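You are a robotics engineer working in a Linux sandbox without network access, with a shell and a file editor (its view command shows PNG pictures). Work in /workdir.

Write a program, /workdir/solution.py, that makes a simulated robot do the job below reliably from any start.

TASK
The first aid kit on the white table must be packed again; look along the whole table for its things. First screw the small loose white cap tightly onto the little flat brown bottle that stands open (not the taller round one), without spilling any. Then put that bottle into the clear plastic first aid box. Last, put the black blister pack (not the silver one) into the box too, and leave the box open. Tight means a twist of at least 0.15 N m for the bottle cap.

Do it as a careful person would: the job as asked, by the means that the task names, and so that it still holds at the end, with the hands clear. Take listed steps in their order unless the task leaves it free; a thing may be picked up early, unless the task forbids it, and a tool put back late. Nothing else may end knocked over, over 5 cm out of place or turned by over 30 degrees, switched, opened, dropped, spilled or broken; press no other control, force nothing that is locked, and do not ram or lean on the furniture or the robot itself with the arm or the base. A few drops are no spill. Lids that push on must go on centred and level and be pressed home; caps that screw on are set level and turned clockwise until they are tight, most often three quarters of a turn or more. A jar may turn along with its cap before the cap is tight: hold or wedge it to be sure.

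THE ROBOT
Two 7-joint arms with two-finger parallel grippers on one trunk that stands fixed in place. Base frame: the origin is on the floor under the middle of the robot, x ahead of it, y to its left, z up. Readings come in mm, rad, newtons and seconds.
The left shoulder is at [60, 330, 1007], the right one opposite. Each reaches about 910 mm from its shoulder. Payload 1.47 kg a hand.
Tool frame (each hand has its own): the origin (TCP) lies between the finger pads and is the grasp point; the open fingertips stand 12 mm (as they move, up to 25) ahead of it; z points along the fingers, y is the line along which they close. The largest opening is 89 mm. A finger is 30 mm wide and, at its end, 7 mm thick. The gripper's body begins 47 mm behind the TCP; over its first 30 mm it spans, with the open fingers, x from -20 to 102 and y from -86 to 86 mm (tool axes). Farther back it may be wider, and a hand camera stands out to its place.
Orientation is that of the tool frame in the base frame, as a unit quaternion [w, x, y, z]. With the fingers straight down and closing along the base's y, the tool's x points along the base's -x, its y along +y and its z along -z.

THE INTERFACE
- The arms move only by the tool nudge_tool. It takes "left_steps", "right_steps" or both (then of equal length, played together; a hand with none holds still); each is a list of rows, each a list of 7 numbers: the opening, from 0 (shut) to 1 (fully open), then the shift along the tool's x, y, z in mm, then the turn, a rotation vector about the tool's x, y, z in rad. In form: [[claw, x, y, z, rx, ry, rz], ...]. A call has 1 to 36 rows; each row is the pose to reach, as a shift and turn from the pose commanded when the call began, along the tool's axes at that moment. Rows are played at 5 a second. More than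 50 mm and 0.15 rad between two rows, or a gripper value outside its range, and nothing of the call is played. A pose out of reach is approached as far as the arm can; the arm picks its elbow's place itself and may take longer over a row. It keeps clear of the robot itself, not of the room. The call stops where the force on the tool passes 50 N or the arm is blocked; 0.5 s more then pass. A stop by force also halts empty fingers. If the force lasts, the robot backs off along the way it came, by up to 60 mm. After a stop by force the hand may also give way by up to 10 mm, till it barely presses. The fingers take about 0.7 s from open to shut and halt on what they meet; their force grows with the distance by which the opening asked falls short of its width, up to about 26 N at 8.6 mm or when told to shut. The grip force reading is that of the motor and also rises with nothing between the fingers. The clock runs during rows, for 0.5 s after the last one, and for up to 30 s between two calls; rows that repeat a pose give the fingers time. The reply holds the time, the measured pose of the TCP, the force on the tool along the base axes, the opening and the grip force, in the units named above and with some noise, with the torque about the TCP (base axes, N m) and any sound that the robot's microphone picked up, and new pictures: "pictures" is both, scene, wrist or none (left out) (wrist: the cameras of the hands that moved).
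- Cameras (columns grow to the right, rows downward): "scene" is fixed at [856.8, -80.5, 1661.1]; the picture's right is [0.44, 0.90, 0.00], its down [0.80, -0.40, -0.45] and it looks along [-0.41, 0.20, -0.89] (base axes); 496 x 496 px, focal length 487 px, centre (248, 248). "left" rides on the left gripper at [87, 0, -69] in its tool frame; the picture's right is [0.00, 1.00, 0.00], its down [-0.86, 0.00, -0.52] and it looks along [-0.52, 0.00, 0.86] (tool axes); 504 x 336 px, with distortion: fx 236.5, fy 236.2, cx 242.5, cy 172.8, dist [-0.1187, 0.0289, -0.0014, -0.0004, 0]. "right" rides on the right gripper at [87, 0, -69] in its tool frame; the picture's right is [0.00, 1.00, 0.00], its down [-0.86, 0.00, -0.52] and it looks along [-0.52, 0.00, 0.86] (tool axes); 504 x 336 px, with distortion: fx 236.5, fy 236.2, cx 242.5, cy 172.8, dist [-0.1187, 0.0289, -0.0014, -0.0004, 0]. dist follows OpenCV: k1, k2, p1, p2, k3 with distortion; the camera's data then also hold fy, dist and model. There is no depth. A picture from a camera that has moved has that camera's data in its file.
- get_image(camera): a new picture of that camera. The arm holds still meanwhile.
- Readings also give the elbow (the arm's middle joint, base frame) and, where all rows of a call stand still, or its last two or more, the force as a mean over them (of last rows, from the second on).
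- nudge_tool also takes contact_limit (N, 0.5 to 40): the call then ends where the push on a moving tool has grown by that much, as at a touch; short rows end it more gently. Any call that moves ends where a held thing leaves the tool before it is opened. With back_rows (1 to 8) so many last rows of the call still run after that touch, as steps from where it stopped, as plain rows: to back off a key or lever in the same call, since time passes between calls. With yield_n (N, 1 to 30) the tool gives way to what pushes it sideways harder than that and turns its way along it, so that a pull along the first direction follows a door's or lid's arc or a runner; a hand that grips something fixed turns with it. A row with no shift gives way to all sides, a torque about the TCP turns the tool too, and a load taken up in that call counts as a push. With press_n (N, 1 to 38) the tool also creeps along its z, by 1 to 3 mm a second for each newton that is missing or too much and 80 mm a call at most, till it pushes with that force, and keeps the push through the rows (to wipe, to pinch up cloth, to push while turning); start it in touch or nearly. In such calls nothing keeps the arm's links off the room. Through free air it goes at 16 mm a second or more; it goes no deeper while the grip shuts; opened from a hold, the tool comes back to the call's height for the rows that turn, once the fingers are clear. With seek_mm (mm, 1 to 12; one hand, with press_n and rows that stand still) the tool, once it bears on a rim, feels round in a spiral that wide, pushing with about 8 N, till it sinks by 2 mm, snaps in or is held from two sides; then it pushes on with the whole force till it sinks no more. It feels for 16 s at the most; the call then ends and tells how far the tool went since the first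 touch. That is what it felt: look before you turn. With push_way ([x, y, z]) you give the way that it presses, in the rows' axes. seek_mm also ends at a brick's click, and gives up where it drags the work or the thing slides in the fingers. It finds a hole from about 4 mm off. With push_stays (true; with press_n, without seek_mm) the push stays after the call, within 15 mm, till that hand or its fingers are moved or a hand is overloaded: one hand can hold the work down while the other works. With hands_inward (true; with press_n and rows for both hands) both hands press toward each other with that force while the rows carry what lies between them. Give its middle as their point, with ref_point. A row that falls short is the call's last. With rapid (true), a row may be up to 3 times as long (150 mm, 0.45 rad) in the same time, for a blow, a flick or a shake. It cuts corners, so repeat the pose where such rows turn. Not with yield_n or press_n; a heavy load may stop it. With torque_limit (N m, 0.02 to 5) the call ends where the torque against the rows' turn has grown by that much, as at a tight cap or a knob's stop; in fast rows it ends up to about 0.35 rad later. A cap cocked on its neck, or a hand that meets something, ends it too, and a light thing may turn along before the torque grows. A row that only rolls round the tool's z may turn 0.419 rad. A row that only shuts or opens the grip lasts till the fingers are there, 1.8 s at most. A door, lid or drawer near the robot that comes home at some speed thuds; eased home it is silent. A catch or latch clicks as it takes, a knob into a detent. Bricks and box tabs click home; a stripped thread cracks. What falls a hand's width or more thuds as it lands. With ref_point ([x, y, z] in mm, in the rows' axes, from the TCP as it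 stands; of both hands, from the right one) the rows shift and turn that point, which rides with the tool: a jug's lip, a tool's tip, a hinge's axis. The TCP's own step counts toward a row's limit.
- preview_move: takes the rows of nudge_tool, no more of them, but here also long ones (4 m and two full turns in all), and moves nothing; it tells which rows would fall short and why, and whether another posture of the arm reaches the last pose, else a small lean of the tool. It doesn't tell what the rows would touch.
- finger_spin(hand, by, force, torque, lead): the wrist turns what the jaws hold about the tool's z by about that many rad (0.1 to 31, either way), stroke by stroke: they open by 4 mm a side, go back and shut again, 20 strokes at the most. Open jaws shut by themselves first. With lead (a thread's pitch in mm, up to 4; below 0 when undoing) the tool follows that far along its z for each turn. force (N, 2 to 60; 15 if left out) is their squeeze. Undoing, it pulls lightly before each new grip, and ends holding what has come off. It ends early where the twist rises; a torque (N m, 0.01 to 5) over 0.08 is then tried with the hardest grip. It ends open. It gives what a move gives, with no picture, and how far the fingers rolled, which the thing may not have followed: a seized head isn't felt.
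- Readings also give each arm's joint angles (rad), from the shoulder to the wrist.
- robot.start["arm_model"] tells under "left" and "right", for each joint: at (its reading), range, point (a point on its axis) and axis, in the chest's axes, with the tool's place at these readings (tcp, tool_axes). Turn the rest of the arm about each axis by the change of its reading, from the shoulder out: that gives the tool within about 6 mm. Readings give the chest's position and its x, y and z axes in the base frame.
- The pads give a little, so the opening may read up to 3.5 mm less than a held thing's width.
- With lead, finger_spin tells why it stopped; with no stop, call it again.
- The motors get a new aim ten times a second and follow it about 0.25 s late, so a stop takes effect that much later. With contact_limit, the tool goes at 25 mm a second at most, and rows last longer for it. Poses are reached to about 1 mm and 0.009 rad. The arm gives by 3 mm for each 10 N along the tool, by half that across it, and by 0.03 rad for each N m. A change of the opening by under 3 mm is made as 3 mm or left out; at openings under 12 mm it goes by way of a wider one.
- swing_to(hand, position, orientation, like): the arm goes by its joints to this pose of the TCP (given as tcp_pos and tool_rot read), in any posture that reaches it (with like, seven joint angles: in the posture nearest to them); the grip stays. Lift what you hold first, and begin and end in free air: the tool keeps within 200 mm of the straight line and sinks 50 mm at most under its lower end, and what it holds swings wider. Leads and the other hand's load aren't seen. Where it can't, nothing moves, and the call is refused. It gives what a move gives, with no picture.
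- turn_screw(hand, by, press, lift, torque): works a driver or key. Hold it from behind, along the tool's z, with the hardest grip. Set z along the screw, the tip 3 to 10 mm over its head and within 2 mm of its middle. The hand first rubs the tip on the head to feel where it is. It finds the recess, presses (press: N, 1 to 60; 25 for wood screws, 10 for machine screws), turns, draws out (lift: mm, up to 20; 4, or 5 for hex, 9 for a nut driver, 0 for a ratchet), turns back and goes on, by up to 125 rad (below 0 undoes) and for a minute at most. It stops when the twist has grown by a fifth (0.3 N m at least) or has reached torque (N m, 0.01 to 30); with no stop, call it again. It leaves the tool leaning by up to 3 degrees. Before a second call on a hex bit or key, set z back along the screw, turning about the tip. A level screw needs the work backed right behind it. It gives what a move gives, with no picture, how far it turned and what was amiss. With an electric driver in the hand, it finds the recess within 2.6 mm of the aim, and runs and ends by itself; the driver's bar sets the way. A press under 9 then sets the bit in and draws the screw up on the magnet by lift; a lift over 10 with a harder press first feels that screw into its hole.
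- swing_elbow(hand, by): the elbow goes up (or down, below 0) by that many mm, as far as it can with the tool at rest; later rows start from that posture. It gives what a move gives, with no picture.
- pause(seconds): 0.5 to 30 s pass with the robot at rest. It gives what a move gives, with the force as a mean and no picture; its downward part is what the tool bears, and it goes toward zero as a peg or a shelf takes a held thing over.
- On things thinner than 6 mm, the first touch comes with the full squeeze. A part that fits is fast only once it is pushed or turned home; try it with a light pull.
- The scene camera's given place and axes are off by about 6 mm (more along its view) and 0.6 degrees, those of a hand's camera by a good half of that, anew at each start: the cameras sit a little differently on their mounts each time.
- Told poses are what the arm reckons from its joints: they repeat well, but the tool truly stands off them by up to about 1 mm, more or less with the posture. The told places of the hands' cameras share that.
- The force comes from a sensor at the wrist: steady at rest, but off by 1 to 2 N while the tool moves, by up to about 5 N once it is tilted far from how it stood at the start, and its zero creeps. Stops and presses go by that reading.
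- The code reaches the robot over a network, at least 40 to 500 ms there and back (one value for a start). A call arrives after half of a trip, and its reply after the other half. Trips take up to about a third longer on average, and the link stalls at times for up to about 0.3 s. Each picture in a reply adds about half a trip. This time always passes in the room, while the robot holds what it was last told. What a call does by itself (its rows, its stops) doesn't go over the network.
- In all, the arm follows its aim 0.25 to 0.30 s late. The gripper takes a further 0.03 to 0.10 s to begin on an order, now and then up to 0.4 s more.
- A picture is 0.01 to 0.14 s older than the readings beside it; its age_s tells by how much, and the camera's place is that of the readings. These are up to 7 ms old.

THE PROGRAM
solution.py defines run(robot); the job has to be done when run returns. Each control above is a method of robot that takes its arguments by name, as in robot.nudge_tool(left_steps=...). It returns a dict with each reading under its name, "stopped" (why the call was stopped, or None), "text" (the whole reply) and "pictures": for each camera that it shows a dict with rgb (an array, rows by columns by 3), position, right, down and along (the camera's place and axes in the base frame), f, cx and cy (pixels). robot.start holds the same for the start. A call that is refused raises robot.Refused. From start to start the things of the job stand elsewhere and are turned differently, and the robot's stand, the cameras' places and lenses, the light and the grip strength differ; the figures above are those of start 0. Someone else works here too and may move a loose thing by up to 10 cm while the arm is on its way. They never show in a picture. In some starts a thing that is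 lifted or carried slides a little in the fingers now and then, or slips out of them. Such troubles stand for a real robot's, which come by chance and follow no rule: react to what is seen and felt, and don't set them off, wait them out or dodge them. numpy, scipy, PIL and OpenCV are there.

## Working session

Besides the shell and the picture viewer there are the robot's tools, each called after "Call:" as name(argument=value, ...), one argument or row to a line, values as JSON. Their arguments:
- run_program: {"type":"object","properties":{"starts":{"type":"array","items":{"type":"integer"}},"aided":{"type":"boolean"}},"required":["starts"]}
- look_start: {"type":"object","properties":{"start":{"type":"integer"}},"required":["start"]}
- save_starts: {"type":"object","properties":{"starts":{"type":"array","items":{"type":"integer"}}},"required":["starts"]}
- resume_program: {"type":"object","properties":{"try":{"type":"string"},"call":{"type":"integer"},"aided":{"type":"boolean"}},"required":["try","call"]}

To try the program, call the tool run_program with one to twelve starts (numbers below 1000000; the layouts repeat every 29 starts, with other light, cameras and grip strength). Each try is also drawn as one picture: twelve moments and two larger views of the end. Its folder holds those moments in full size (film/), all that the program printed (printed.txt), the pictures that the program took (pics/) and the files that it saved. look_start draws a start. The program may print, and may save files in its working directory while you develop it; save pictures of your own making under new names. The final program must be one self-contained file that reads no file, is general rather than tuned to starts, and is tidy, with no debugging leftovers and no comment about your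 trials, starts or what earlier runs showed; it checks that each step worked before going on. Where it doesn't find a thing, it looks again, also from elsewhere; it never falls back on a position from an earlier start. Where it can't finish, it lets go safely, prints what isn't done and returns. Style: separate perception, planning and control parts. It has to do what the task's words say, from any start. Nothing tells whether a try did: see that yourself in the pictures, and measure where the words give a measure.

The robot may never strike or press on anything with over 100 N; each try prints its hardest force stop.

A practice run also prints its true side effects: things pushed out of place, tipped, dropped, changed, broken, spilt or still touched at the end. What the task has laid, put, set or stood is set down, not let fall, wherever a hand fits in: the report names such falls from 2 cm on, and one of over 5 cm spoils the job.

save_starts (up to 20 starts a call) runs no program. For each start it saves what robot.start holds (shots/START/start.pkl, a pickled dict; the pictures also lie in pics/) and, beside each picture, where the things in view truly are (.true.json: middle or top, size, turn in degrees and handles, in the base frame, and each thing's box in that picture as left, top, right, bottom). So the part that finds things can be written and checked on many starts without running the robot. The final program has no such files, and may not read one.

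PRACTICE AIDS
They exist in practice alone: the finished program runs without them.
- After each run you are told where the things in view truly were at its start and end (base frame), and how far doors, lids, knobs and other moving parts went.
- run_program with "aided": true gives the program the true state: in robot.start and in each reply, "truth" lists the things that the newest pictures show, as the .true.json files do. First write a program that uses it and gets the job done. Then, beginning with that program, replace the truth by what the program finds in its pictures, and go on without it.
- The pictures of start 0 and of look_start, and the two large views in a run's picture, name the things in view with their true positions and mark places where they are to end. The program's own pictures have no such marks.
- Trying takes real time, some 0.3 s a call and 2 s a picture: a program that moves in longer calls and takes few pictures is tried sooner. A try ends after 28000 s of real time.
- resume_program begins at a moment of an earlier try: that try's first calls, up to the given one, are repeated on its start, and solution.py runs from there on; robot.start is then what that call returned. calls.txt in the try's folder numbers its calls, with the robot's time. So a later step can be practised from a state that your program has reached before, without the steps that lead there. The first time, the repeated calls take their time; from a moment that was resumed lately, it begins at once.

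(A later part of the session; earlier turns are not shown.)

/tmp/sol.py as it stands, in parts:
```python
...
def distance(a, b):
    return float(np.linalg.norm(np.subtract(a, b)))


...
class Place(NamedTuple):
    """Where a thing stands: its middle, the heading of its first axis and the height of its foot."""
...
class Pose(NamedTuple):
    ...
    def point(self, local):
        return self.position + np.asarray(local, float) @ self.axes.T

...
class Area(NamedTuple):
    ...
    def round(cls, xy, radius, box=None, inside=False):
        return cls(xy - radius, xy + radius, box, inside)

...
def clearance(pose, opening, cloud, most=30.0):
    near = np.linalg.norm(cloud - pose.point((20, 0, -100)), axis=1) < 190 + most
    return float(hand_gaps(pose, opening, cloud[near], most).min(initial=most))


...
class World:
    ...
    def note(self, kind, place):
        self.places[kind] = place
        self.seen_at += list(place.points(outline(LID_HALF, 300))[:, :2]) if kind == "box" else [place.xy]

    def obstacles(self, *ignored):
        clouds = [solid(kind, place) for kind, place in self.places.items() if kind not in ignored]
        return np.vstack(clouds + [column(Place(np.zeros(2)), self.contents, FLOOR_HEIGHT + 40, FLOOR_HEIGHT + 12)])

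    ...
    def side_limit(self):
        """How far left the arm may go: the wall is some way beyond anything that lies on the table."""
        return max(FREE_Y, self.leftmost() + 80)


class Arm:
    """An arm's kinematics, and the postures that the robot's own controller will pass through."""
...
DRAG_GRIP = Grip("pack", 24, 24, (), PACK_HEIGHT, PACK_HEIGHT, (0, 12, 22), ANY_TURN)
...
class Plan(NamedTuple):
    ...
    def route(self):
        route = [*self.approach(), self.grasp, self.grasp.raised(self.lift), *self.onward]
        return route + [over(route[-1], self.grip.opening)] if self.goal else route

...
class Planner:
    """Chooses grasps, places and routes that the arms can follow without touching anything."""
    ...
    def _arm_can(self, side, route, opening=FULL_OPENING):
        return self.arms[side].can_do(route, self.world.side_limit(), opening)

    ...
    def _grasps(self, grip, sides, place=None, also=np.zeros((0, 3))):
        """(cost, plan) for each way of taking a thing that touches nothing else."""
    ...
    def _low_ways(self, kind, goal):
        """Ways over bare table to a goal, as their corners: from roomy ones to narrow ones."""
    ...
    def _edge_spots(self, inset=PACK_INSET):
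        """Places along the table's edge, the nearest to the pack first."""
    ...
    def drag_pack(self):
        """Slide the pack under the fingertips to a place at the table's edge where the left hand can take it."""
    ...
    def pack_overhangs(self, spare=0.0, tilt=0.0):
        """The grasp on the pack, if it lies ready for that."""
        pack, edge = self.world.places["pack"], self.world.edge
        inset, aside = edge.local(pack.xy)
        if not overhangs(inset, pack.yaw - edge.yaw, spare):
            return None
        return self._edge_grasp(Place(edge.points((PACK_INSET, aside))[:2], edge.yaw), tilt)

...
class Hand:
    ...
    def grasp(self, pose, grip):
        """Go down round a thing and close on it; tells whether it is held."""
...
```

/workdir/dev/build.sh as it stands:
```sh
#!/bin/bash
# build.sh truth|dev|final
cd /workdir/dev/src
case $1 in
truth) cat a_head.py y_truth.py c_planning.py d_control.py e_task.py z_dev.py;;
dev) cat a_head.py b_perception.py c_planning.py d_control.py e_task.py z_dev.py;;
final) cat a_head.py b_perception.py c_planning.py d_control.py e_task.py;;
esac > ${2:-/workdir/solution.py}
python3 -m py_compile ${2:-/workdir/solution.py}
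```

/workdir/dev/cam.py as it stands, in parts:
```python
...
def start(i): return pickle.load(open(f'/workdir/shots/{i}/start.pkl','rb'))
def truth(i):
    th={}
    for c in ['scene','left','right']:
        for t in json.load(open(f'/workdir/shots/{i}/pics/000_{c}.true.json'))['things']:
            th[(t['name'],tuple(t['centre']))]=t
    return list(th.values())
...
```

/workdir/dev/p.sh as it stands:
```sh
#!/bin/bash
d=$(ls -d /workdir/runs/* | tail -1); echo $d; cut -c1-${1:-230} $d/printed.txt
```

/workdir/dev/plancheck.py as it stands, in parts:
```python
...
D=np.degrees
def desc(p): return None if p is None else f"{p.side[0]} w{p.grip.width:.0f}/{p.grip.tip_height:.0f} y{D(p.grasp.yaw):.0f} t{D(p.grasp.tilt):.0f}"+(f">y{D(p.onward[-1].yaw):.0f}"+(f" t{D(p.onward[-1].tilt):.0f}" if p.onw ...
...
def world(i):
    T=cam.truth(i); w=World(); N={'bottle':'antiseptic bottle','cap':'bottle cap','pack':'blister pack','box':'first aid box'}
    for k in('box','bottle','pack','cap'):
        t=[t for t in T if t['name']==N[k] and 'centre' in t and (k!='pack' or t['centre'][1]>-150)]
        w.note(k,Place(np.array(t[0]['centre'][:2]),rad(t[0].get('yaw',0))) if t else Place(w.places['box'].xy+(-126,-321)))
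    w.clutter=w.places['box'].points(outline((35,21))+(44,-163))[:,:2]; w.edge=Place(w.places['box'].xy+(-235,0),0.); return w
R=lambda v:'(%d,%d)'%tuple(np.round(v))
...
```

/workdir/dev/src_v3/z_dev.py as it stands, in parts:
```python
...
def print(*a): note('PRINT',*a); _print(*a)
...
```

```bash
cd /workdir/dev; sed -n 292,345p src/c_planning.py; cat plancheck.py
```

```text
        return np.minimum(hand_gaps(self.release, PACK_GRIP.width + 10, cloud), np.linalg.norm(beside, axis=1))


def first(items):
    return next(filter(None, items), None)


class Planner:
    """Chooses grasps, places and routes that the arms can follow without touching anything."""

    def __init__(self, arms, world):
        self.arms, self.world = arms, world

    # ---- for any thing ----

    def _arm_can(self, side, route, opening=FULL_OPENING):
        return self.arms[side].can_do(route, self.world.side_limit(), opening)

    def _rooms(self, plan, poses):
        """The room round the hand and the thing that it holds, at each of some poses."""
        kind = plan.grip.kind
        others = np.vstack([self.world.obstacles(kind), self.world.clutter_cloud()])
        tree, load = cKDTree(others), (solid(kind, plan.place) - plan.grasp.position) @ plan.grasp.axes
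        return (min(clearance(pose, plan.grip.width, others), tree.query(pose.point(load))[0].min()) for pose in poses)

    def _doable(self, plan):
        way = along([plan.grasp.raised(plan.lift), *plan.onward[:-1]]) if plan.goal else []
        return all(room > 4 for room in self._rooms(plan, way)) and self._arm_can(plan.side, plan.route(), plan.grip.opening)

    def _best(self, rated, most=150):
        """The cheapest of (cost, plan) pairs that can be carried out."""
        return next((plan for _, plan in sorted(rated, key=lambda pair: pair[0])[:most] if self._doable(plan)), None)

    def _within_reach(self, side, pose):
        return distance(pose.point((0, 0, -300))[:2], self.arms[side].base) < 745

    def _grasps(self, grip, sides, place=None, also=np.zeros((0, 3))):
        """(cost, plan) for each way of taking a thing that touches nothing else."""
        place, rated = place or self.world.places[grip.kind], []
        obstacles, clutter = np.vstack([self.world.obstacles(grip.kind), also]), self.world.clutter_cloud()
        for side, (rank, tilt), turn in product(sides, enumerate(grip.tilts), grip.turns):
            azimuth = self.arms[side].azimuth(place.xy)
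            twist = wrap(place.yaw + rad(turn) - azimuth)
            grasp = grip.pose(place, azimuth + twist, rad(tilt))
            room = clearance(grasp, grip.opening, obstacles)
            if room > 5 and self._within_reach(side, grasp):
                cost = (8 * rank + 3 * abs(twist) + distance(place.xy, self.arms[side].base) / 20
                        - min(room, 20) - 3 * clearance(grasp, grip.opening, clutter, 10))
                rated.append((cost, Plan(side, grip, place, grasp)))
        return rated

    def _free_spots(self, near, room, kind):
        """Spots of bare table with this much room round them, the nearest first."""
        spots = np.array(list(product(np.arange(-300, 301, 15), repeat=2))) + near
import sys,time; sys.path[:0]=['/tmp','/workdir/dev']
from sol import *
import cam
D=np.degrees
def desc(p): return None if p is None else f"{p.side[0]} w{p.grip.width:.0f}/{p.grip.tip_height:.0f} y{D(p.grasp.yaw):.0f} t{D(p.grasp.tilt):.0f}"+(f">y{D(p.onward[-1].yaw):.0f}"+(f" t{D(p.onward[-1].tilt):.0f}" if p.onward[-1].tilt!=p.grasp.tilt else '')+f" n{len(p.onward)}" if p.onward else '')
G=lambda c,h:np.array(list(product(np.linspace(-h[0],h[0],int(h[0]/3)),np.linspace(-h[1],h[1],int(h[1]/3)))))+c
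def world(i):
    T=cam.truth(i); w=World(); N={'bottle':'antiseptic bottle','cap':'bottle cap','pack':'blister pack','box':'first aid box'}
    for k in('box','bottle','pack','cap'):
        t=[t for t in T if t['name']==N[k] and 'centre' in t and (k!='pack' or t['centre'][1]>-150)]
        w.note(k,Place(np.array(t[0]['centre'][:2]),rad(t[0].get('yaw',0))) if t else Place(w.places['box'].xy+(-126,-321)))
    w.clutter=w.places['box'].points(outline((35,21))+(44,-163))[:,:2]; w.edge=Place(w.places['box'].xy+(-235,0),0.); return w
R=lambda v:'(%d,%d)'%tuple(np.round(v))
if __name__=='__main__':
  for i in map(int,sys.argv[1:]) if sys.argv[1:] else range(29):
    t0=time.time(); S=cam.start(i); arms={s:Arm(S,s) for s in('left','right')}; w=world(i); P=Planner(arms,w); box=w.places['box']
    st=P.station(); out=[str(i),R(box.xy),'W',st and R(st.xy)]
    if st:
        out+=['|',desc(P.shift(BODY_GRIPS,st))]; w.note('bottle',st); out+=['| cap',bool(P.fetch_cap(HoldPlan.at(st)))]; del w.places['cap']
        w.contents=box.points(np.vstack([G((-47,-81),(13,21)),G((-42,6),(14,35)),G((0,77),(55,18))]))[:,:2]; t1=time.time(); p=P.stow_bottle(); out+=['| B',desc(p),'%.0fs'%(time.time()-t1)]
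        if p:
            out+=[R(box.local(p.goal.xy)),round(clearance(p.onward[-1],p.grip.width+10,w.obstacles('bottle')))]; w.note('bottle',p.goal); out+=['| T',bool(P.edge_touch())]
            for k in range(3):
                p=P.stow_pack()
                if p: break
                q=P.drag_pack(); out+=['| D',desc(q)]
                if not q: break
                out+=[R(box.local(q.goal.xy))]; w.note('pack',q.goal)
            out+=['| P',desc(p)]
            if p: out+=[R(box.local(p.goal.xy)),round(Berth(p.goal,p.onward[-1]).gaps(w.obstacles('pack')).min())]
    print(*out,'%.0fs'%(time.time()-t0),flush=True)
```

```bash
cd /workdir/dev; cat src/b_perception.py
```

```text
# ======================================================================================================
# Perception
# ======================================================================================================

def sample(image, pixels):
    """An image's values at any array of pixel positions."""
    rows = np.float32(pixels).reshape(len(pixels), -1, 2)
    values = cv2.remap(image, rows, None, cv2.INTER_LINEAR, borderMode=cv2.BORDER_REPLICATE)
    return values.reshape(pixels.shape[:-1] + image.shape[2:])


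class Camera(NamedTuple):
    origin: np.ndarray
    axes: np.ndarray        # columns: the picture's right, its down, and the line of sight
    lens: np.ndarray        # fx, fy, cx, cy
    distortion: np.ndarray

    @classmethod
    def of(cls, picture):
        axes = Rotation.from_matrix(np.array([picture["right"], picture["down"], picture["along"]]).T).as_matrix()
        lens = np.array([picture["f"], picture.get("fy", picture["f"]), picture["cx"], picture["cy"]])
        return cls(np.array(picture["position"], float), axes, lens, np.array(picture.get("dist", np.zeros(5)), float))

    def corrected(self, error):
        """The camera shifted along and turned about its own axes."""
        return self._replace(origin=self.origin + self.axes @ error[:3], axes=self.axes @ cv2.Rodrigues(error[3:])[0])

    def seen_from(self, position, axes):
        return self._replace(origin=(self.origin - position) @ axes, axes=axes.T @ self.axes)

    def project(self, points):
        local = (np.asarray(points, float) - self.origin) @ self.axes
        x, y = np.moveaxis(np.clip(local[..., :2] / np.maximum(local[..., 2:], 1.0), -3, 3), -1, 0)
        k1, k2, p1, p2, k3 = self.distortion
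        r2 = np.minimum(x * x + y * y, 2.5)
        gain = 1 + r2 * (k1 + r2 * (k2 + r2 * k3)) + 2 * (p1 * y + p2 * x)
        return np.stack([x * gain + p2 * r2, y * gain + p1 * r2], axis=-1) * self.lens[:2] + self.lens[2:]

    def at_level(self, pixels, z):
        """Where the rays through some pixels meet a level plane."""
        flat = ((np.reshape(pixels, (-1, 1, 2)) - self.lens[2:]) / self.lens[:2])
        rays = at_height(cv2.undistortPoints(flat, np.eye(3), self.distortion)[:, 0], 1.0) @ self.axes.T
        return (self.origin + rays * (z - self.origin[2]) / np.minimum(rays[:, 2:], -0.02))[:, :2]


def normals_of(tangents):
    """The unit normals that point out of an outline with these tangents."""
    return tangents[:, ::-1] * (1, -1) / np.maximum(np.linalg.norm(tangents, axis=1, keepdims=True), 1e-9)


def steepest_fall(image, pixels, normals, reach, or_rise=False):
    """For each point of an outline: how far out along its normal an image falls most steeply, and by how much."""
    steps = np.arange(-reach - 1, reach + 1.01, 0.25)
    profile = np.mean([sample(image, (pixels + aside * normals_of(normals))[:, None] + steps[:, None] * normals[:, None])
                       for aside in (-2, 0, 2)], axis=0)
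    falls = profile[:, :-8] - profile[:, 8:]
    falls = np.abs(falls) if or_rise else falls
    best = falls.argmax(axis=1)[:, None]
    strongest = np.take_along_axis(falls, best, 1)
    weights = np.clip(falls - 0.6 * strongest, 1e-9, None) * (np.abs(np.arange(falls.shape[1]) - best) <= 6)
    return weights @ steps[4:-4] / weights.sum(axis=1), strongest[:, 0]


# ---- the hand cameras' mounts ----

# The edges that outline a finger in its hand's camera, from the inner side of its tip (tool axes).
FINGER_EDGES = [((15, 9.2, -27), (15, 9.1, -18)), ((15, 8.3, -12), (15, 8.2, -3)), ((15, 5.8, -0.75), (15, 2.4, -0.75)),
                ((10, 0, -1.6), (-11, 0, -1.6)), ((-13.5, 0, -4), (-13.5, 0, -26))]
MOUNT_SPREAD = np.array([3.0, 3.0, 5.0, 0.0015, 0.0015, 0.004])


def mount_error(camera, darkness, opening):
    """How a hand's camera (given in the tool frame) is off its told place, from where it sees its own fingers."""
    finger = np.vstack([np.linspace(a, b, 8) for a, b in FINGER_EDGES]) + (0, opening / 2, fingertip(opening))
    ways = np.repeat([np.subtract(b, a) / distance(a, b) for a, b in FINGER_EDGES], 8, axis=0)
    points, ways = np.vstack([finger, finger * (1, -1, 1)]), np.vstack([-ways, ways * (1, -1, 1)])
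    error = np.zeros(6)
    for reach in (28, 20, 12, 6, 3, 2):
        pixels = camera.corrected(error).project(points)
        normals = normals_of(camera.corrected(error).project(points + ways) - pixels)
        targets = pixels + normals * steepest_fall(darkness, pixels, normals, reach)[0][:, None]

        def misfit(guess):
            return np.r_[np.sum((camera.corrected(guess).project(points) - targets) * normals, axis=1) / 0.4,
                         guess / MOUNT_SPREAD]

        error = optimize.least_squares(misfit, error, loss="soft_l1", x_scale=MOUNT_SPREAD).x
    return error, float(np.percentile(np.abs(misfit(error)[:-6]), 80)) * 0.4


# ---- pictures ----

class View:
    """A hand camera's picture, freed of its colour cast and scaled so that the white table is about 1."""

    def __init__(self, rgb, camera, own_hand):
        rgb = rgb.astype(np.float32) + 0.5
        grey = rgb.mean(axis=2)
        light = grey > np.percentile(grey, 45)
        self.camera, self.clear = camera, ~own_hand
        self.colour = rgb / np.median(rgb[light] / grey[light, None], axis=0) / np.percentile(grey, 70)
        self.shade = np.log(cv2.GaussianBlur(self.colour.mean(axis=2), (0, 0), 0.6) + 0.06)
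        red, green, blue = np.moveaxis(cv2.GaussianBlur(self.colour, (0, 0), 0.9), 2, 0)
        redness = (red - green) / ((red + green + blue) / 3 + 0.05)
        self.brown = np.clip((redness - 0.12) / 0.2, 0, 1) * np.clip((0.37 - green) / 0.1, 0, 1) * self.clear

    def shows(self, pixels):
        """Which pixel positions lie in the picture and clear of the hand."""
        columns, rows = np.moveaxis(np.round(pixels).astype(int), -1, 0)
        height, width = self.clear.shape
        within = (columns > 0) & (columns < width - 1) & (rows > 0) & (rows < height - 1)
        return within & self.clear[rows * within, columns * within]

    def outside(self, clouds, margin):
        """The pixels that show neither the hand nor any of some things, given as point clouds."""
        return np.all([self.clear] + [~silhouette(self.camera, cloud, self.clear.shape, margin) for cloud in clouds], axis=0)

    def laid_flat(self, image, points):
        """An image's values at a grid of space points; nan where the view does not show them."""
        pixels = self.camera.project(points)
        values = sample(image, pixels)
        values[~self.shows(pixels)] = np.nan
        return values


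def silhouette(camera, points, size, margin=0):
    """The pixels that the hull of some space points takes up, and a margin round them."""
    mask = np.zeros(size, np.uint8)
    cv2.fillConvexPoly(mask, cv2.convexHull(np.round(camera.project(points)).astype(np.int32)), 1)
    return cv2.dilate(mask, np.ones((2 * margin + 1,) * 2)) > 0


def hand_mask(camera, opening, size):
    """The pixels that the fingers and the gripper's body take up; the camera is given in the tool frame."""
    blocks = np.maximum(hand_blocks(opening), (-np.inf, 0, -60)).transpose(1, 2, 0)[:9]
    return np.any([silhouette(camera, np.array(list(product(*block))) * (1, side, 1), size)
                   for block in blocks for side in (-1, 1)], axis=0)


def grid(low, high, step):
    return np.stack(np.meshgrid(*(np.arange(a, b + step / 2, step) for a, b in zip(low, high)), indexing="ij"), axis=-1)


def peaks(scores, least, most=20):
    """(score, index) for the highest peaks of a map."""
    smooth = ndimage.gaussian_filter(scores, 0.7)
    tops = zip(*np.nonzero((smooth == ndimage.maximum_filter(smooth, 9)) & (scores > least)))
    return sorted(((float(scores[top]), top) for top in tops), reverse=True)[:most]


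# ---- things that are known by their outline ----

class Outline(NamedTuple):
    """The edge of a thing's level top, which is lighter (contrast over 0) or darker than what lies round it."""
    points: np.ndarray
    normals: np.ndarray
    levels: tuple           # the heights at which its edge shows on the camera's side and on the far side
    contrast: float
    margin: float           # the search compares spots this far inside and outside of the edge
    yaws: tuple = (0.0,)
    either_way: bool = False    # shadows may turn the contrast round

    @classmethod
    def disc(cls, radius, *rest):
        return cls(ring(radius), ring(1.0), *rest)

    @classmethod
    def rectangle(cls, half, corner, *rest):
        normals = np.repeat(np.round(ring(1.0, 4)), 8, axis=0)
        points = normals * half + normals[:, ::-1] * np.subtract(half, corner) * np.tile(np.linspace(-1, 1, 8), 4)[:, None]
        return cls(points, normals, *rest)

    def search(self, views, low, high, z):
        """(score, place) for the places in an area that look most like the thing, the best first."""
        step = self.margin / 2
        border = int((np.linalg.norm(self.points, axis=1).max() + self.margin) / step) + 2
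        spots = grid(low - border * step, high + border * step, step)
        shades = [view.laid_flat(view.shade, at_height(spots, z + np.mean(self.levels))) for view in views]
        spots = spots[border:-border, border:-border]
        rows, columns = spots.shape[:2]
        scores = []
        for yaw in self.yaws:
            total, count = np.zeros((2, rows, columns), np.float32)
            inner, outer = (np.round(turned(self.points + side * self.margin * self.normals, yaw) / step).astype(int) + border
                            for side in (-1, 1))
            for shade, ((a, b), (c, d)) in product(shades, zip(inner, outer)):
                steps = (shade[a:a + rows, b:b + columns] - shade[c:c + rows, d:d + columns]) / self.contrast
                total += np.fmin(np.fmax(steps, -1), 1) * (steps == steps)
                count += steps == steps
            scores.append(total / np.maximum(count, 0.7 * len(self.points) * min(len(views), 2)))
        turns = np.argmax(scores, axis=0)
        return [(score, Place(spots[peak], self.yaws[turns[peak]], z)) for score, peak in peaks(np.max(scores, axis=0), 0.3)]

    def _edges(self, view, place, reach):
        """The outline's points that a view shows: their heights, and the pixels, normals and strengths of their edges."""
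        facing = np.sum((place.local(view.camera.origin) - self.points) * self.normals, axis=1) > 0
        heights = np.where(facing, *self.levels)
        pixels, beside = (view.camera.project(place.points(points) + heights[:, None] * UP)
                          for points in (self.points, self.points + turned(self.normals, -np.pi / 2)))
        normals = normals_of(beside - pixels)
        reach = 1.5 + reach * np.median(np.linalg.norm(beside - pixels, axis=1))
        shifts, falls = steepest_fall(view.shade / self.contrast, pixels, normals, reach, self.either_way)
        shown = view.shows(pixels + 2 * normals) & view.shows(pixels - 2 * normals)
        return heights, pixels + shifts[:, None] * normals, normals, np.clip(2 * falls, 0, 1) * shown, shown

    def fit(self, views, place):
        """The share of the outline that the views bear out at the nearby place that suits them best, and that place."""
        for reach in (self.margin, self.margin / 3, 0):
            edges = [(view, *self._edges(view, place, reach)) for view in views]

            def moved(change):
                return place._replace(xy=place.xy + change[:2], yaw=place.yaw + change[2] / 50 * (len(self.yaws) > 1))

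            def misses(change):
                points = moved(change).points(self.points)
                return np.concatenate([np.sum((view.camera.project(points + heights[:, None] * UP) - pixels) * normals, axis=1)
                                       for view, heights, pixels, normals, _, _ in edges])

            weights, shown = (np.concatenate([edge[k] for edge in edges]) for k in (4, 5))
            change = optimize.least_squares(lambda change: np.r_[weights * misses(change), change / 30], np.zeros(3),
                                            loss="cauchy" if reach == 0 else "soft_l1", f_scale=0.6).x
            support = np.sum(weights * (np.abs(misses(change)) < 1.2)) / max(shown.sum(), 0.7 * len(self.points))
            place = moved(change)
        return support, place


LID = Outline.rectangle((84.3, 123.7), 32, (5.0, LID_HEIGHT), -0.4, 10.0, rad(np.arange(-90, 90, 6)))
PACK = Outline.rectangle((31.0, 28.5), 6, (1.0, -3.5), -0.7, 5.0, rad(np.arange(0, 180, 9)))
CAP = Outline.disc(CAP_RADIUS, (CAP_HEIGHT - 1,) * 2, 0.12, 3.0, (0.0,), True)
MOUTH = Outline.disc(6.2, (BOTTLE_HEIGHT,) * 2, -0.25, 1.6)


# ---- the bottle, which is known by its brown glass ----

class Glass:
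    """The bottle's surface as a mesh, to compare with the brown in a view."""
    # Cross sections from the foot to the middle of the mouth: cells up to it, height, half sides and squareness.
    SECTIONS = np.array([(0, 1, 24.2, 12.5, 5), (12, 60, 25.5, 13.3, 5), (15, 63.5, 24.5, 12.5, 5), (20, 70, 20.5, 8.5, 3.8),
                         (25, 73.5, 7.7, 7.7, 2), (29, 87, 7.7, 7.7, 2), (30, 87, 6.2, 6.2, 2), (32, 87, 0.5, 0.5, 2)])
    LABEL = (21.5, 60.0)    # half width and top

    def __init__(self):
        cells, *columns = self.SECTIONS.T
        height, length, width, squareness = (np.interp(np.arange(cells[-1] + 1), cells, values)[:, None] for values in columns)
        x, y = heading(np.linspace(0, 2 * np.pi, 49))
        scale = (np.abs(x) ** squareness + np.abs(y) ** squareness) ** (-1 / squareness)
        self.mesh = np.stack(np.broadcast_arrays(length * x * scale, width * y * scale, height), axis=-1)
        self.middles, first, second = self._cells(self.mesh)
        self.normals = np.cross(first, second)
        self.normals /= np.linalg.norm(self.normals, axis=-1, keepdims=True)
        self.bare = (np.abs(self.middles[..., 0]) > self.LABEL[0]) | (self.middles[..., 2] > self.LABEL[1])
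        self.neck, self.mouth = self.middles[..., 2] > 73.5, np.linalg.norm(self.middles[..., :2], axis=-1) < 6

    @staticmethod
    def _cells(mesh):
        """The middle and the two diagonals of each cell of a mesh."""
        a, b, c, d = mesh[:-1, :-1], mesh[:-1, 1:], mesh[1:, 1:], mesh[1:, :-1]
        return (a + b + c + d) / 4, c - a, d - b

    def _compare(self, view, place, capped):
        """In pixels: the brown that a bottle at a place explains, and the brown that it should show and does not."""
        if not view.shows(view.camera.project(place.points(ring(30, 4), 60))).any():
            return 0.0, 0.0
        pixels, first, second = self._cells(view.camera.project(place.points(self.mesh[..., :2]) + self.mesh[..., 2:] * UP))
        areas = np.maximum(first[..., 1] * second[..., 0] - first[..., 0] * second[..., 1], 0) / 2 * view.shows(pixels)
        rays = np.r_[place.local(view.camera.origin), view.camera.origin[2] - place.z] - self.middles
        radius, top = (CAP_RADIUS, BOTTLE_HEIGHT + 2) if capped else (8.2, BOTTLE_HEIGHT)
        rises = np.maximum(np.linspace(75, top, 4)[:, None, None] - self.middles[..., 2], 0) / np.maximum(rays[..., 2], 1)
        apart = np.linalg.norm(self.middles[..., :2] + rises[..., None] * rays[..., :2], axis=-1).min(axis=0)
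        areas = areas * np.where(self.neck, not capped, self.bare * np.clip((apart - radius) / 2 + 0.5, 0, 1))
        # Glass that is seen at a glance mirrors its surroundings, and need not look brown.
        facing = np.sum(rays * self.normals, axis=-1) / np.linalg.norm(rays, axis=-1)
        sure = np.clip((facing - np.where(self.middles[..., 2] < 62, 0.4, 0.1)) / 0.25, 0.05, 1) * ~self.mouth
        brown = sample(view.brown, pixels)
        return np.sum(areas * brown ** 2), np.sum(areas * sure * (1 - brown) ** 2)

    def _gain(self, views, place, capped):
        return sum(np.subtract(*self._compare(view, place, capped)) for view in views)

    def likeness(self, views, place, capped):
        """From 0 to 1: how well the bottle's glass and the brown near it cover each other."""
        shared, whole = 0.0, 30.0
        for view in views:
            explained, missing = self._compare(view, place, capped)
            halo = np.vstack([place.points(ring(38), height) for height in (0, BOTTLE_HEIGHT + 12)])
            shared += explained
            whole += missing + max(explained, np.sum(view.brown[silhouette(view.camera, halo, view.clear.shape)] ** 2))
        return shared / whole

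    def search(self, views, z):
        """Spots where a bottle may stand: under the patches of brown, or of brown on both sides of a cap."""
        for view, reach in product(views, (3, 21)):
            joined = cv2.dilate(cv2.erode(np.uint8(view.brown > 0.5), np.ones((2, 2))), np.ones((reach, reach)))
            _, _, stats, middles = cv2.connectedComponentsWithStats(joined)
            for middle in middles[1:][stats[1:, cv2.CC_STAT_AREA] > (reach + 7) ** 2]:
                yield from (view.camera.at_level(middle, z + height)[0] for height in (68, 45))

    def guess(self, views, xy, z, capped):
        """The best of a few places round a spot."""
        return max((Place(xy + shift, yaw, z) for shift in [np.zeros(2), *ring(9, 5)] for yaw in rad(np.arange(0, 180, 36))),
                   key=lambda place: self._gain(views, place, capped))

    def fit(self, views, place, capped):
        """The nearby place that explains most of the brown."""
        guess = np.r_[place.xy, 30 * place.yaw]
        for span in (8.0, 3.0):
            guess = optimize.minimize(lambda guess: -self._gain(views, Place(guess[:2], guess[2] / 30, place.z), capped),
                                      guess, method="Nelder-Mead", options={"initial_simplex": guess + span * np.eye(4, 3),
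                                                                            "xatol": span / 16, "fatol": np.inf}).x
        return Place(guess[:2], guess[2] / 30, place.z)


GLASS = Glass()


def greys(view, points):
    """The brightness at those of some space points that a view shows."""
    pixels = view.camera.project(points)
    return sample(view.colour, pixels).mean(axis=-1)[view.shows(pixels)]


def tint(colour):
    return np.ptp(colour, axis=-1) / (colour.mean(axis=-1) + 0.15)


def patch(radius):
    return np.vstack([ring(radius * part, 12) for part in (0.33, 0.66, 1.0)])


def slopes(shade):
    """An image's gradient, with strong edges counting little more than faint ones."""
    gradient = np.dstack(np.gradient(cv2.GaussianBlur(shade, (0, 0), 0.8)))
    return np.nan_to_num(gradient / (np.linalg.norm(gradient, axis=2, keepdims=True) + 0.05)).astype(np.float32)


def drawn_cap(foot, step):
    """How a white cap on bare table looks, laid flat at the height of its top: the top lit, the side in shade."""
    spots = grid((-17 * step,) * 2, (17 * step,) * 2, step)
    top, *lower = (np.linalg.norm(spots - part * foot, axis=2) - CAP_RADIUS for part in np.linspace(0, 1, 5))
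    around = -0.15 * np.exp(-np.maximum(lower[-1], 0) / 6)
    side = np.clip(0.5 - np.min(lower, axis=0) / step, 0, 1)
    return (around * (1 - side) - 0.4 * side) * np.clip(0.5 + top / step, 0, 1)


def search_cap(views, low, high, step=1.5, tile=40):
    """(score, place) for the spots of an area that look most like the cap in the two views that show it best."""
    spots = grid(low - 17 * step, high + 17 * step, step)
    maps = np.zeros((len(views), spots.shape[0] - 34, spots.shape[1] - 34), np.float32)
    for view, likeness in zip(views, maps):
        shade = view.laid_flat(view.shade, at_height(spots, TABLE_Z + CAP_HEIGHT))
        seen, shown = slopes(shade), ndimage.minimum_filter(shade == shade, 17)[17:-17, 17:-17]
        for row, column in product(*(range(0, size, tile) for size in likeness.shape)):
            part = np.s_[row:row + tile, column:column + tile]
            if shown[part].any():
                towards = view.camera.origin - at_height(spots[17:, 17:][part].mean(axis=(0, 1)), TABLE_Z)
                expected = slopes(drawn_cap(towards[:2] * CAP_HEIGHT / towards[2], step))
                window = seen[row:row + tile + 34, column:column + tile + 34]
                likeness[part] = cv2.matchTemplate(window, expected, cv2.TM_CCORR_NORMED) * shown[part]
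    if len(views) > 1:
        maps = np.sort(ndimage.maximum_filter(maps, (1, 3, 3)), axis=0)[-2:]
    return [(score, Place(spots[17:, 17:][peak])) for score, peak in peaks(maps.mean(axis=0), 0.3)]


# ---- the things of the job ----

class Area(NamedTuple):
    """Where a thing is looked for: a rectangle behind the table's edge, either on the box's floor or outside the box."""
    low: np.ndarray
    high: np.ndarray
    box: Place = None
    inside: bool = False
    edge: Place = None

    @classmethod
    def round(cls, xy, radius, box=None, inside=False):
        return cls(xy - radius, xy + radius, box, inside)

    @property
    def z(self):
        return TABLE_Z + FLOOR_HEIGHT * self.inside

    def holds(self, xy):
        in_box = self.box is not None and np.all(np.abs(self.box.local(xy)) < MOUTH_HALF)
        on_table = self.edge is None or self.edge.local(xy)[0] > -8
        return np.all(self.low <= xy) and np.all(xy <= self.high) and on_table and in_box == self.inside


def best_of(rated, least):
    score, place = max(rated, key=lambda pair: pair[0], default=(0, None))
    return place if score > least else None


def find_box(views, area, near=None):
    place = best_of(LID.search(views, area.low, area.high, TABLE_Z), 0.66)
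    shifts = [np.zeros(2), *ring(7, 6)]
    return place and best_of([LID.fit(views, place._replace(xy=place.xy + shift)) for shift in shifts], 0.4)


def is_black(view, pack):
    """Whether each quarter of the pack's place that a view shows is black, and darker than what lies round it."""
    quarters = [greys(view, pack.points(patch(10) + middle, 2)) for middle in product((-15, 15), repeat=2)]
    quarters, around = [np.median(grey) for grey in quarters if len(grey) > 12], greys(view, pack.points(ring(48, 48)))
    return len(quarters) > 1 and len(around) > 12 and max(quarters) < min(0.22, 0.62 * np.percentile(around, 60))


def rim_share(view, pack):
    """The share of the pack's outline along which a view shows its thin light rim."""
    across = PACK.points[:, None] + np.arange(-7, 7.1, 0.5)[:, None] * PACK.normals[:, None]
    shade = view.laid_flat(view.shade, pack.points(across, 1))
    return float(np.mean(np.any(shade[:, 6:-6] - np.maximum(shade[:, :-12], shade[:, 12:]) > 0.2, axis=1)))


def find_pack(views, area, near=None):
    """The pack is the one black square of its size; the silver pack is light. On the box's dark floor its rim tells."""
    guesses = [place for _, place in PACK.search(views, area.low, area.high, area.z) if area.holds(place.xy)]
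    fits = [PACK.fit(views, guess._replace(yaw=guess.yaw + turn))
            for guess in guesses[:4] + [near] * (near is not None) for turn in (0, np.pi / 2)]
    fits = [(support, place) for support, place in fits if area.holds(place.xy) and any(is_black(view, place) for view in views)]
    if area.inside:
        return best_of([(max(rim_share(view, place) for view in views), place) for _, place in fits], 0.55)
    return best_of(fits, 0.45)


def find_cap(views, area, near=None):
    if near and distance(views[0].camera.origin, near.points((0, 0))) < 185:
        # From close by the cap lies in the hand's shadow, and only its rim shows that it is still there.
        support, seen = CAP.fit(views, near)
        return near if support > 0.55 and distance(seen.xy, near.xy) < 3 else None
    place = best_of([(score, place) for score, place in search_cap(views, area.low, area.high) if area.holds(place.xy)], 0.6)
    return place and CAP.fit(views, place)[1]


def find_bottle(views, area, near=None, capped=False):
    spots = []
    for spot in GLASS.search(views, area.z):
        if area.holds(spot) and all(distance(spot, other) > 14 for other in spots):
            spots.append(spot)
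    guesses = sorted((GLASS.guess(views, xy, area.z, capped) for xy in spots),
                     key=lambda place: -GLASS.likeness(views, place, capped))[:3]
    guesses += [guess._replace(yaw=guess.yaw + turn) for guess in guesses[:1] for turn in rad([-30, 30])]
    places = [GLASS.fit(views, guess, capped) for guess in guesses + [near] * (near is not None)]
    return best_of([(GLASS.likeness(views, place, capped), place) for place in places if area.holds(place.xy)], 0.55)


FINDERS = {"box": find_box, "pack": find_pack, "cap": find_cap, "bottle": find_bottle,
           "capped bottle": partial(find_bottle, capped=True)}


def find_neck(view, bottle):
    """The middle of the open bottle's mouth, which shows as a black disc in the brown."""
    guess = best_of(MOUTH.search([view], bottle.xy - 10, bottle.xy + 10, bottle.z), 0.4)
    place = guess and best_of([MOUTH.fit([view], guess)], 0.5)
    return place and place.xy


def wears_cap(views, bottle):
    """Whether the bottle's top is white rather than black."""
    top = np.concatenate([greys(view, bottle.points(patch(5), BOTTLE_HEIGHT + 1)) for view in views])
    return len(top) > 0 and np.median(top) > 0.3


# ---- what else is there ----

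def taken_spots(spots, verdicts):
    """The spots of a grid that some view shows as taken (1) and none as free (0), without specks; nan is for unseen."""
    taken = np.fmin.reduce(verdicts + [np.full(spots.shape[:2], np.nan)]) > 0.5
    taken = ndimage.binary_opening(ndimage.binary_closing(taken, iterations=2), np.ones((3, 3)))
    thinned = (np.indices(taken.shape) % 3 == 0).all(axis=0) | ~ndimage.binary_erosion(taken)
    return spots[taken & thinned][:, :2]


def box_contents(views, box, known):
    """The spots of the box's floor that are taken by other things than the known ones, given as point clouds."""
    spots, verdicts = box.points(grid(np.negative(FLOOR_HALF), FLOOR_HALF, 2.0), FLOOR_HEIGHT + 14), []
    for view in views:
        inner = box.points(outline(np.subtract(FLOOR_HALF, 5)), FLOOR_HEIGHT)
        floor = silhouette(view.camera, inner, view.clear.shape) & view.outside(known, 4)
        if floor.sum() > 1000:
            shade = view.shade - np.median(view.shade[floor])
            red, green, blue = np.moveaxis(np.log(cv2.GaussianBlur(view.colour, (0, 0), 2.0) + 0.03), 2, 0)
            warmth = red - (green + blue) / 2
            other = (shade > 0.55) | (shade < -0.45) | ((np.abs(warmth - np.median(warmth[floor])) > 0.07) & (shade < 0.2))
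            verdicts.append(view.laid_flat(np.float32(np.where(floor, other, np.nan)), spots))
    return taken_spots(spots, verdicts)


def table_clutter(views, area, edge, known):
    """The spots of the table where coloured or black things lie, other than the known ones, given as point clouds."""
    spots, verdicts = at_height(grid(area.low, area.high, 4.0), TABLE_Z + 12), []
    for view in views:
        colour = cv2.GaussianBlur(view.colour, (0, 0), 1.2)
        other = (tint(colour) > 0.2) | (colour.mean(axis=2) < 0.22)
        verdicts.append(view.laid_flat(np.float32(np.where(view.outside(known, 4), other, np.nan)), spots))
    spots = taken_spots(spots, verdicts)
    return spots[edge.local(spots)[:, 0] > 12]


def table_edge(views, things, step=2.0):
    """The table's front edge, facing inward: the straight line before some spots of the table that two views agree on."""
    low, high = np.min(things, axis=0), np.max(things, axis=0)
    spots, rated = grid((-330, -300), (-4, 300), step), []
    for yaw in rad(np.arange(-8, 8.1, 0.5)):
        frame, lines = Place(np.array([low[0], (low[1] + high[1]) / 2]), yaw), []
        for view in views:
            shade = view.laid_flat(view.shade, frame.points(spots))
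            strength = np.clip(np.abs(ndimage.convolve1d(np.gradient(shade, axis=0), np.ones(7) / 7, axis=1)) / 0.025, 0, 1)
            line = np.nansum(strength, axis=1) / np.maximum(np.sum(strength == strength, axis=1), 200 / step)
            lines.append(ndimage.maximum_filter1d(line - ndimage.median_filter(line, 15), 3))
        agreed = ndimage.uniform_filter1d(np.sort(lines, axis=0)[-2], 3)
        rated.append((agreed.max(), Place(frame.points((spots[agreed.argmax(), 0, 0], 0))[:2], yaw)))
    return best_of(rated, 0.3)


class Eyes:
    """Takes pictures with the hands' cameras, and learns from the first ones how each camera sits on its mount."""

    def __init__(self, link):
        self.link = link
        self.errors = {"left": np.zeros(6), "right": np.zeros(6)}
        self.open_handed = {"left": [], "right": []}

    def view(self, hand):
        picture = self.link.call("get_image", camera=hand.side)["pictures"][hand.side]
        camera, rgb, earlier = Camera.of(picture), picture["rgb"], self.open_handed[hand.side]
        mounted = camera.seen_from(hand.pose.position, hand.axes)
        if hand.width > FULL_OPENING - 0.5 and len(earlier) < 3:
            earlier.append(rgb.mean(axis=2, dtype=np.float32))
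            error, misfit = mount_error(mounted, -np.max(earlier, axis=0), hand.width)
            if misfit < 1.2:
                self.errors[hand.side] = error
        error = self.errors[hand.side]
        return View(rgb, camera.corrected(error), hand_mask(mounted.corrected(error), hand.width, rgb.shape[:2]))
```

```bash
cd /workdir/dev; ./build.sh final /tmp/sol.py; cat > p/t23.py <<'E'
import sys; A=sys.argv[1:]; sys.argv=sys.argv[:1]; sys.path[:0]=['/workdir/dev']
from plancheck import *
import sol
i=23
S=cam.start(i); arms={s:Arm(S,s) for s in('left','right')}
print(R(world(i).places['pack'].xy), arms['left'].base)
for tilts in [(0,12,22),(0,12,22,32,42)]:
  sol.DRAG_GRIP=sol.DRAG_GRIP._replace(tilts=tilts)
  for xy in [(820,385),(845,415),(835,400),(860,420),(800,440)]:
    w=world(i); P=Planner(arms,w); box=w.places['box']; del w.places['cap']; w.note('bottle',Place(box.xy+(39,-74),0.,735.5)); p0=w.places['pack']
    w.note('pack',Place(np.array(xy,float),p0.yaw)); out=[]
    g=P._grasps(sol.DRAG_GRIP,['left'])
    print(tilts,xy,len(g),sorted({round(D(p.grasp.tilt)) for c,p in g}),sum(P._arm_can('left',p.route(),24) for c,p in g),end=' ')
    for k in range(4):
        if P.pack_overhangs(2.0): break
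        q=P.drag_pack(); out.append(desc(q))
        if not q: break
        w.note('pack',q.goal)
    print(out,flush=True)
E
python3 p/t23.py
```

```text
(761,398) [ 59.9 330. ]
(0, 12, 22) (820, 385) 6 [12, 22] 0 [None]
(0, 12, 22) (845, 415) 14 [12, 22] 4 [None]
(0, 12, 22) (835, 400) 13 [12, 22] 1 [None]
(0, 12, 22) (860, 420) 7 [22] 0 [None]
(0, 12, 22) (800, 440) 22 [12, 22] 10 ['l w24/4 y19 t12>y45 n2']
(0, 12, 22, 32, 42) (820, 385) 13 [12, 22, 32, 42] 0 [None]
(0, 12, 22, 32, 42) (845, 415) 25 [12, 22, 32, 42] 7 [None]
(0, 12, 22, 32, 42) (835, 400) 21 [12, 22, 32, 42] 2 [None]
(0, 12, 22, 32, 42) (860, 420) 19 [22, 32, 42] 3 [None]
(0, 12, 22, 32, 42) (800, 440) 40 [12, 22, 32, 42] 13 ['l w24/4 y19 t12>y45 n2']
```

```bash
cd /workdir/dev; cat > p/t23.py <<'E'
import sys; A=sys.argv[1:]; sys.argv=sys.argv[:1]; sys.path[:0]=['/workdir/dev']
from plancheck import *
import sol
i=23
S=cam.start(i); arms={s:Arm(S,s) for s in('left','right')}
for tilts in [(0,12,22,32)]:
  sol.DRAG_GRIP=sol.DRAG_GRIP._replace(tilts=tilts)
  for xy in [(820,385),(845,415),(835,400),(860,420)]:
    w=world(i); P=Planner(arms,w); box=w.places['box']; del w.places['cap']; w.note('bottle',Place(box.xy+(39,-74),0.,735.5)); p0=w.places['pack']
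    w.note('pack',Place(np.array(xy,float),p0.yaw)); out=[]
    g=P._grasps(sol.DRAG_GRIP,['left'])
    print(xy,D(p0.yaw),w.side_limit(),[(desc(p),P._arm_can('left',p.route(),24), round(clearance(p.grasp,24,w.obstacles('pack'))), round(distance(p.grasp.point((0,0,-300))[:2],arms['left'].base))) for c,p in g])
    print([R(s.xy) for s in islice(P._edge_spots(),6)], [list(P._low_ways('pack',s)) for s in [np.array([530.,xy[1]])]])
E
python3 p/t23.py; python3 - <<'E'
import sys; sys.path[:0]=['/workdir/dev']
import cam
for t in cam.truth(23): print(t)
E
```

```text
(820, 385) -116.00000000000001 505.0 [('l w24/4 y-56 t12', False, 8, 734), ('l w24/4 y49 t12', False, 6, 721), ('l w24/4 y64 t12', False, 13, 734), ('l w24/4 y-71 t22', False, 22, 741), ('l w24/4 y-56 t22', False, 19, 712), ('l w24/4 y-41 t22', False, 10, 686), ('l w24/4 y-71 t32', False, 25, 737), ('l w24/4 y-56 t32', False, 22, 695), ('l w24/4 y-41 t32', False, 17, 656)]
['(508,385)', '(508,370)', '(508,355)', '(508,340)', '(508,325)', '(508,310)'] [[[array([750., 400.])], [array([675., 430.])], []]]
(845, 415) -116.00000000000001 505.0 [('l w24/4 y-26 t12', False, 24, 740), ('l w24/4 y-11 t12', False, 23, 733), ('l w24/4 y4 t12', False, 24, 730), ('l w24/4 y19 t12', False, 23, 732), ('l w24/4 y34 t12', False, 30, 737), ('l w24/4 y-56 t22', False, 30, 743), ('l w24/4 y-41 t22', False, 30, 717), ('l w24/4 y-26 t22', False, 28, 696), ('l w24/4 y-11 t22', True, 23, 681), ('l w24/4 y4 t22', True, 17, 675), ('l w24/4 y19 t22', True, 15, 679), ('l w24/4 y34 t22', True, 19, 691), ('l w24/4 y49 t22', False, 11, 710), ('l w24/4 y64 t22', False, 9, 735), ('l w24/4 y-56 t32', False, 30, 727), ('l w24/4 y-41 t32', False, 30, 688), ('l w24/4 y-26 t32', False, 30, 656), ('l w24/4 y-11 t32', True, 23, 634), ('l w24/4 y4 t32',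 True, 16, 624), ('l w24/4 y19 t32', True, 10, 629)]
['(508,385)', '(508,370)', '(508,355)', '(508,340)', '(508,325)', '(508,310)'] [[[], [array([687.5, 430. ])], []]]
(835, 400) -116.00000000000001 505.0 [('l w24/4 y-41 t12', False, 13, 738), ('l w24/4 y-26 t12', False, 8, 728), ('l w24/4 y-11 t12', False, 6, 721), ('l w24/4 y4 t12', False, 7, 719), ('l w24/4 y19 t12', False, 5, 720), ('l w24/4 y34 t12', False, 17, 727), ('l w24/4 y49 t12', False, 22, 736), ('l w24/4 y-56 t22', False, 30, 730), ('l w24/4 y-41 t22', False, 23, 704), ('l w24/4 y-26 t22', False, 14, 683), ('l w24/4 y-11 t22', True, 7, 669), ('l w24/4 y49 t22', False, 9, 700), ('l w24/4 y64 t22', False, 9, 726), ('l w24/4 y-56 t32', False, 30, 713), ('l w24/4 y-41 t32', False, 30, 674), ('l w24/4 y-26 t32', False, 18, 642), ('l w24/4 y-11 t32', True, 9, 621)]
['(508,385)', '(508,370)', '(508,355)', '(508,340)', '(508,325)', '(508,310)'] [[[], [array([727.5, 430. ])], []]]
(860, 420) -116.00000000000001 505.0 [('l w24/4 y-41 t22', False, 30, 733), ('l w24/4 y-26 t22', False, 30, 711), ('l w24/4 y-11 t22', False, 30, 697), ('l w24/4 y4 t22', False, 28, 691), ('l w24/4 y19 t22', False, 23, 694), ('l w24/4 y34 t22', False, 26, 706), ('l w24/4 y49 t22', False, 14, 725), ('l w24/4 y-56 t32', False, 30, 743), ('l w24/4 y-41 t32', False, 30, 704), ('l w24/4 y-26 t32', False, 30, 671), ('l w24/4 y-11 t32', False, 30, 649), ('l w24/4 y4 t32', True, 22, 640), ('l w24/4 y19 t32', True, 14, 645), ('l w24/4 y34 t32', True, 14, 663)]
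['(508,390)', '(508,375)', '(508,360)', '(508,345)', '(508,330)', '(508,315)'] [[[], [], []]]
{'name': 'antiseptic bottle', 'centre': [671.0, -183.0, 773.0], 'size': [52.0, 28.0, 87.0], 'yaw': 110.0, 'tilt': 0, 'foot_top_z': [730.0, 817.0], 'box': [221, 198, 247, 235]}
{'name': 'first aid box', 'centre': [736.0, 211.0, 770.0], 'size': [162.0, 240.0, 74.0], 'yaw': 1.0, 'tilt': 0, 'foot_top_z': [733.0, 807.0], 'box': [353, 202, 473, 273]}
{'name': 'blister pack', 'centre': [761.0, 398.0, 732.0], 'size': [64.0, 59.0, 4.0], 'yaw': -116.0, 'tilt': 0, 'foot_top_z': [730.0, 734.0], 'box': [441, 220, 469, 240]}
{'name': 'bottle cap', 'centre': [610.0, -110.0, 737.0], 'size': [23.0, 23.0, 14.0], 'yaw': 0.0, 'tilt': 0, 'foot_top_z': [730.0, 744.0], 'box': [264, 177, 276, 189]}
{'name': 'surgical tape roll', 'centre': [689.0, 130.0, 757.0], 'size': [42.0, 42.0, 25.0], 'yaw': 90.0, 'tilt': 90, 'foot_top_z': [727.0, 786.0], 'box': [364, 207, 386, 228]}
{'name': 'gauze bandage', 'centre': [694.0, 217.0, 751.0], 'corners': [[706.0, 251.0, 747.0], [681.0, 251.0, 754.0], [682.0, 181.0, 747.0], [707.0, 182.0, 747.0]], 'top_z': 765.0, 'box': [390, 209, 425, 224]}
{'name': 'contents list', 'centre': [585.0, -345.0, 731.0], 'corners': [[632.0, -268.0, 730.0], [528.0, -275.0, 731.0], [538.0, -422.0, 730.0], [643.0, -415.0, 730.0]], 'top_z': 732.0, 'own_corners': [[538.0, -422.0, 730.0], [643.0, -415.0, 730.0], [632.0, -268.0, 730.0], [528.0, -275.0, 731.0]], 'lies_open': 1.0, 'box': [114, 145, 195, 193]}
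{'name': 'cotton wool roll', 'centre': [737.0, 288.0, 753.0], 'corners': [[787.0, 300.0, 755.0], [685.0, 299.0, 749.0], [686.0, 274.0, 755.0], [782.0, 271.0, 751.0]], 'top_z': 768.0, 'box': [413, 209, 443, 248]}
{'name': 'first aid lid', 'centre': [736.0, 210.0, 736.0], 'size': [170.0, 248.0, 12.0], 'yaw': -179.0, 'tilt': 180, 'foot_top_z': [730.0, 741.0], 'box': [348, 195, 453, 252]}
```

```bash
cd /workdir; ls | head -50; ls tries 2>/dev/null | wc -l; grep -r "Attempt" --include=printed.txt . | sed 's/printed.txt//' | cut -c1-170 | tail -70; cat dev/slides.py
```

```text
__pycache__
dev
pics
runs
shots
solution.py
start0
v
0
./runs/030_start6/:Attempt 1: there is no way to take the pack into the box.
./runs/030_start6/:Attempt 2: there is no way to take the pack into the box.
./runs/030_start6/:Attempt 3: there is no way to take the pack into the box.
./runs/033_start38/:Attempt 1: swing_to was refused: it found no way there; nothing moved.
./runs/033_start38/:Attempt 2: the cap had to be moved within reach.
./runs/033_start38/:Attempt 3: the right hand did not get through: out of reach.
./runs/033_start38/:Attempt 4: the right hand did not get through: out of reach.
./runs/033_start38/:Attempt 5: the right hand did not get through: out of reach.
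./runs/030_start5/:Attempt 1: there is no way to take the pack into the box.
./runs/031_start13/:Attempt 1: the black blister pack slipped out of the fingers.
./runs/028_start21/:Attempt 1: the fingers did not close on the black blister pack.
./runs/028_start21/:Attempt 2: the fingers did not close on the black blister pack.
./runs/028_start21/:Attempt 3: the fingers did not close on the black blister pack.
./runs/028_start21/:Attempt 4: the fingers did not close on the black blister pack.
./runs/028_start21/:Attempt 5: the fingers did not close on the black blister pack.
./runs/029_start9/:Attempt 1: what is held does not bear where it should.
./runs/032_start27/:Attempt 1: the bottle had to be moved within reach.
./runs/034_start67/:Attempt 1: the sliding was stopped: stopped in row 5 (left hand): the force on the tool passed its limit at 50 N (the readings are from after the stop
import re,sys,glob
for f in sorted(sum([glob.glob(f'/workdir/runs/{p}*/log.txt') for p in sys.argv[1:]],[])):
    out=[];z0=None
    for l in open(f):
        m=re.match(r'(\d+) \S+ (\w) (\S+) \[(.*?)\]',l)
        if not m: continue
        z=float(m[4].split(',')[2]); tag=m[3]
        if tag.endswith('grasp/set_fingers'): z0=z
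        if tag.endswith('set_down/set_fingers'): out.append(('P' if 'pack' in tag else 'B' if 'stow' in tag else 'b')+'%.0f'%(z-z0-(21.5 if 'pack' in tag else 5.5 if 'stow' in tag else 0)))
        if 'left the tool' in l: out.append('OUT@'+m[1])
    print(f.split('/')[-2].replace('start',''),*out,end=' | ')
```

```bash
cd /workdir; python3 dev/slides.py 02 03; ls runs | wc -l; ls runs | tail -70 | tr '\n' ' '; grep -l "left the tool\|leaves the tool" runs/*/log.txt runs/*/calls.txt 2>/dev/null
```

```text
91
022_start10 022_start16 022_start2 022_start20 022_start21 022_start23 022_start28 022_start3 022_start5 022_start8 022_start9 023_start2 024_start2 025_start2 026_start1 026_start3 026_start4 027_start1 027_start3 027_start9 028_start2 028_start21 028_start5 028_start9 029_start2 029_start9 030_start0 030_start1 030_start3 030_start4 030_start5 030_start6 030_start7 030_start8 031_start10 031_start11 031_start12 031_start13 031_start14 031_start15 031_start16 031_start17 031_start18 031_start19 032_start13 032_start20 032_start21 032_start22 032_start23 032_start24 032_start25 032_start26 032_start27 032_start28 033_start33 033_start37 033_start38 033_start49 033_start51 033_start56 034_start38 034_start67 035_start125 035_start62 035_start66 035_start67 035_start68 035_start70 035_start79 035_start96 runs/022_start1/log.txt
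runs/022_start10/log.txt
runs/022_start16/log.txt
runs/022_start2/log.txt
runs/022_start21/log.txt
runs/022_start23/log.txt
runs/022_start28/log.txt
runs/022_start3/log.txt
runs/022_start5/log.txt
runs/022_start9/log.txt
runs/026_start1/log.txt
runs/031_start13/log.txtTraceback (most recent call last):
  File "/workdir/dev/slides.py", line 9, in <module>
    if tag.endswith('set_down/set_fingers'): out.append(('P' if 'pack' in tag else 'B' if 'stow' in tag else 'b')+'%.0f'%(z-z0-(21.5 if 'pack' in tag else 5.5 if 'stow' in tag else 0)))
                                                                                                                          ~^~~
TypeError: unsupported operand type(s) for -: 'float' and 'NoneType'
```

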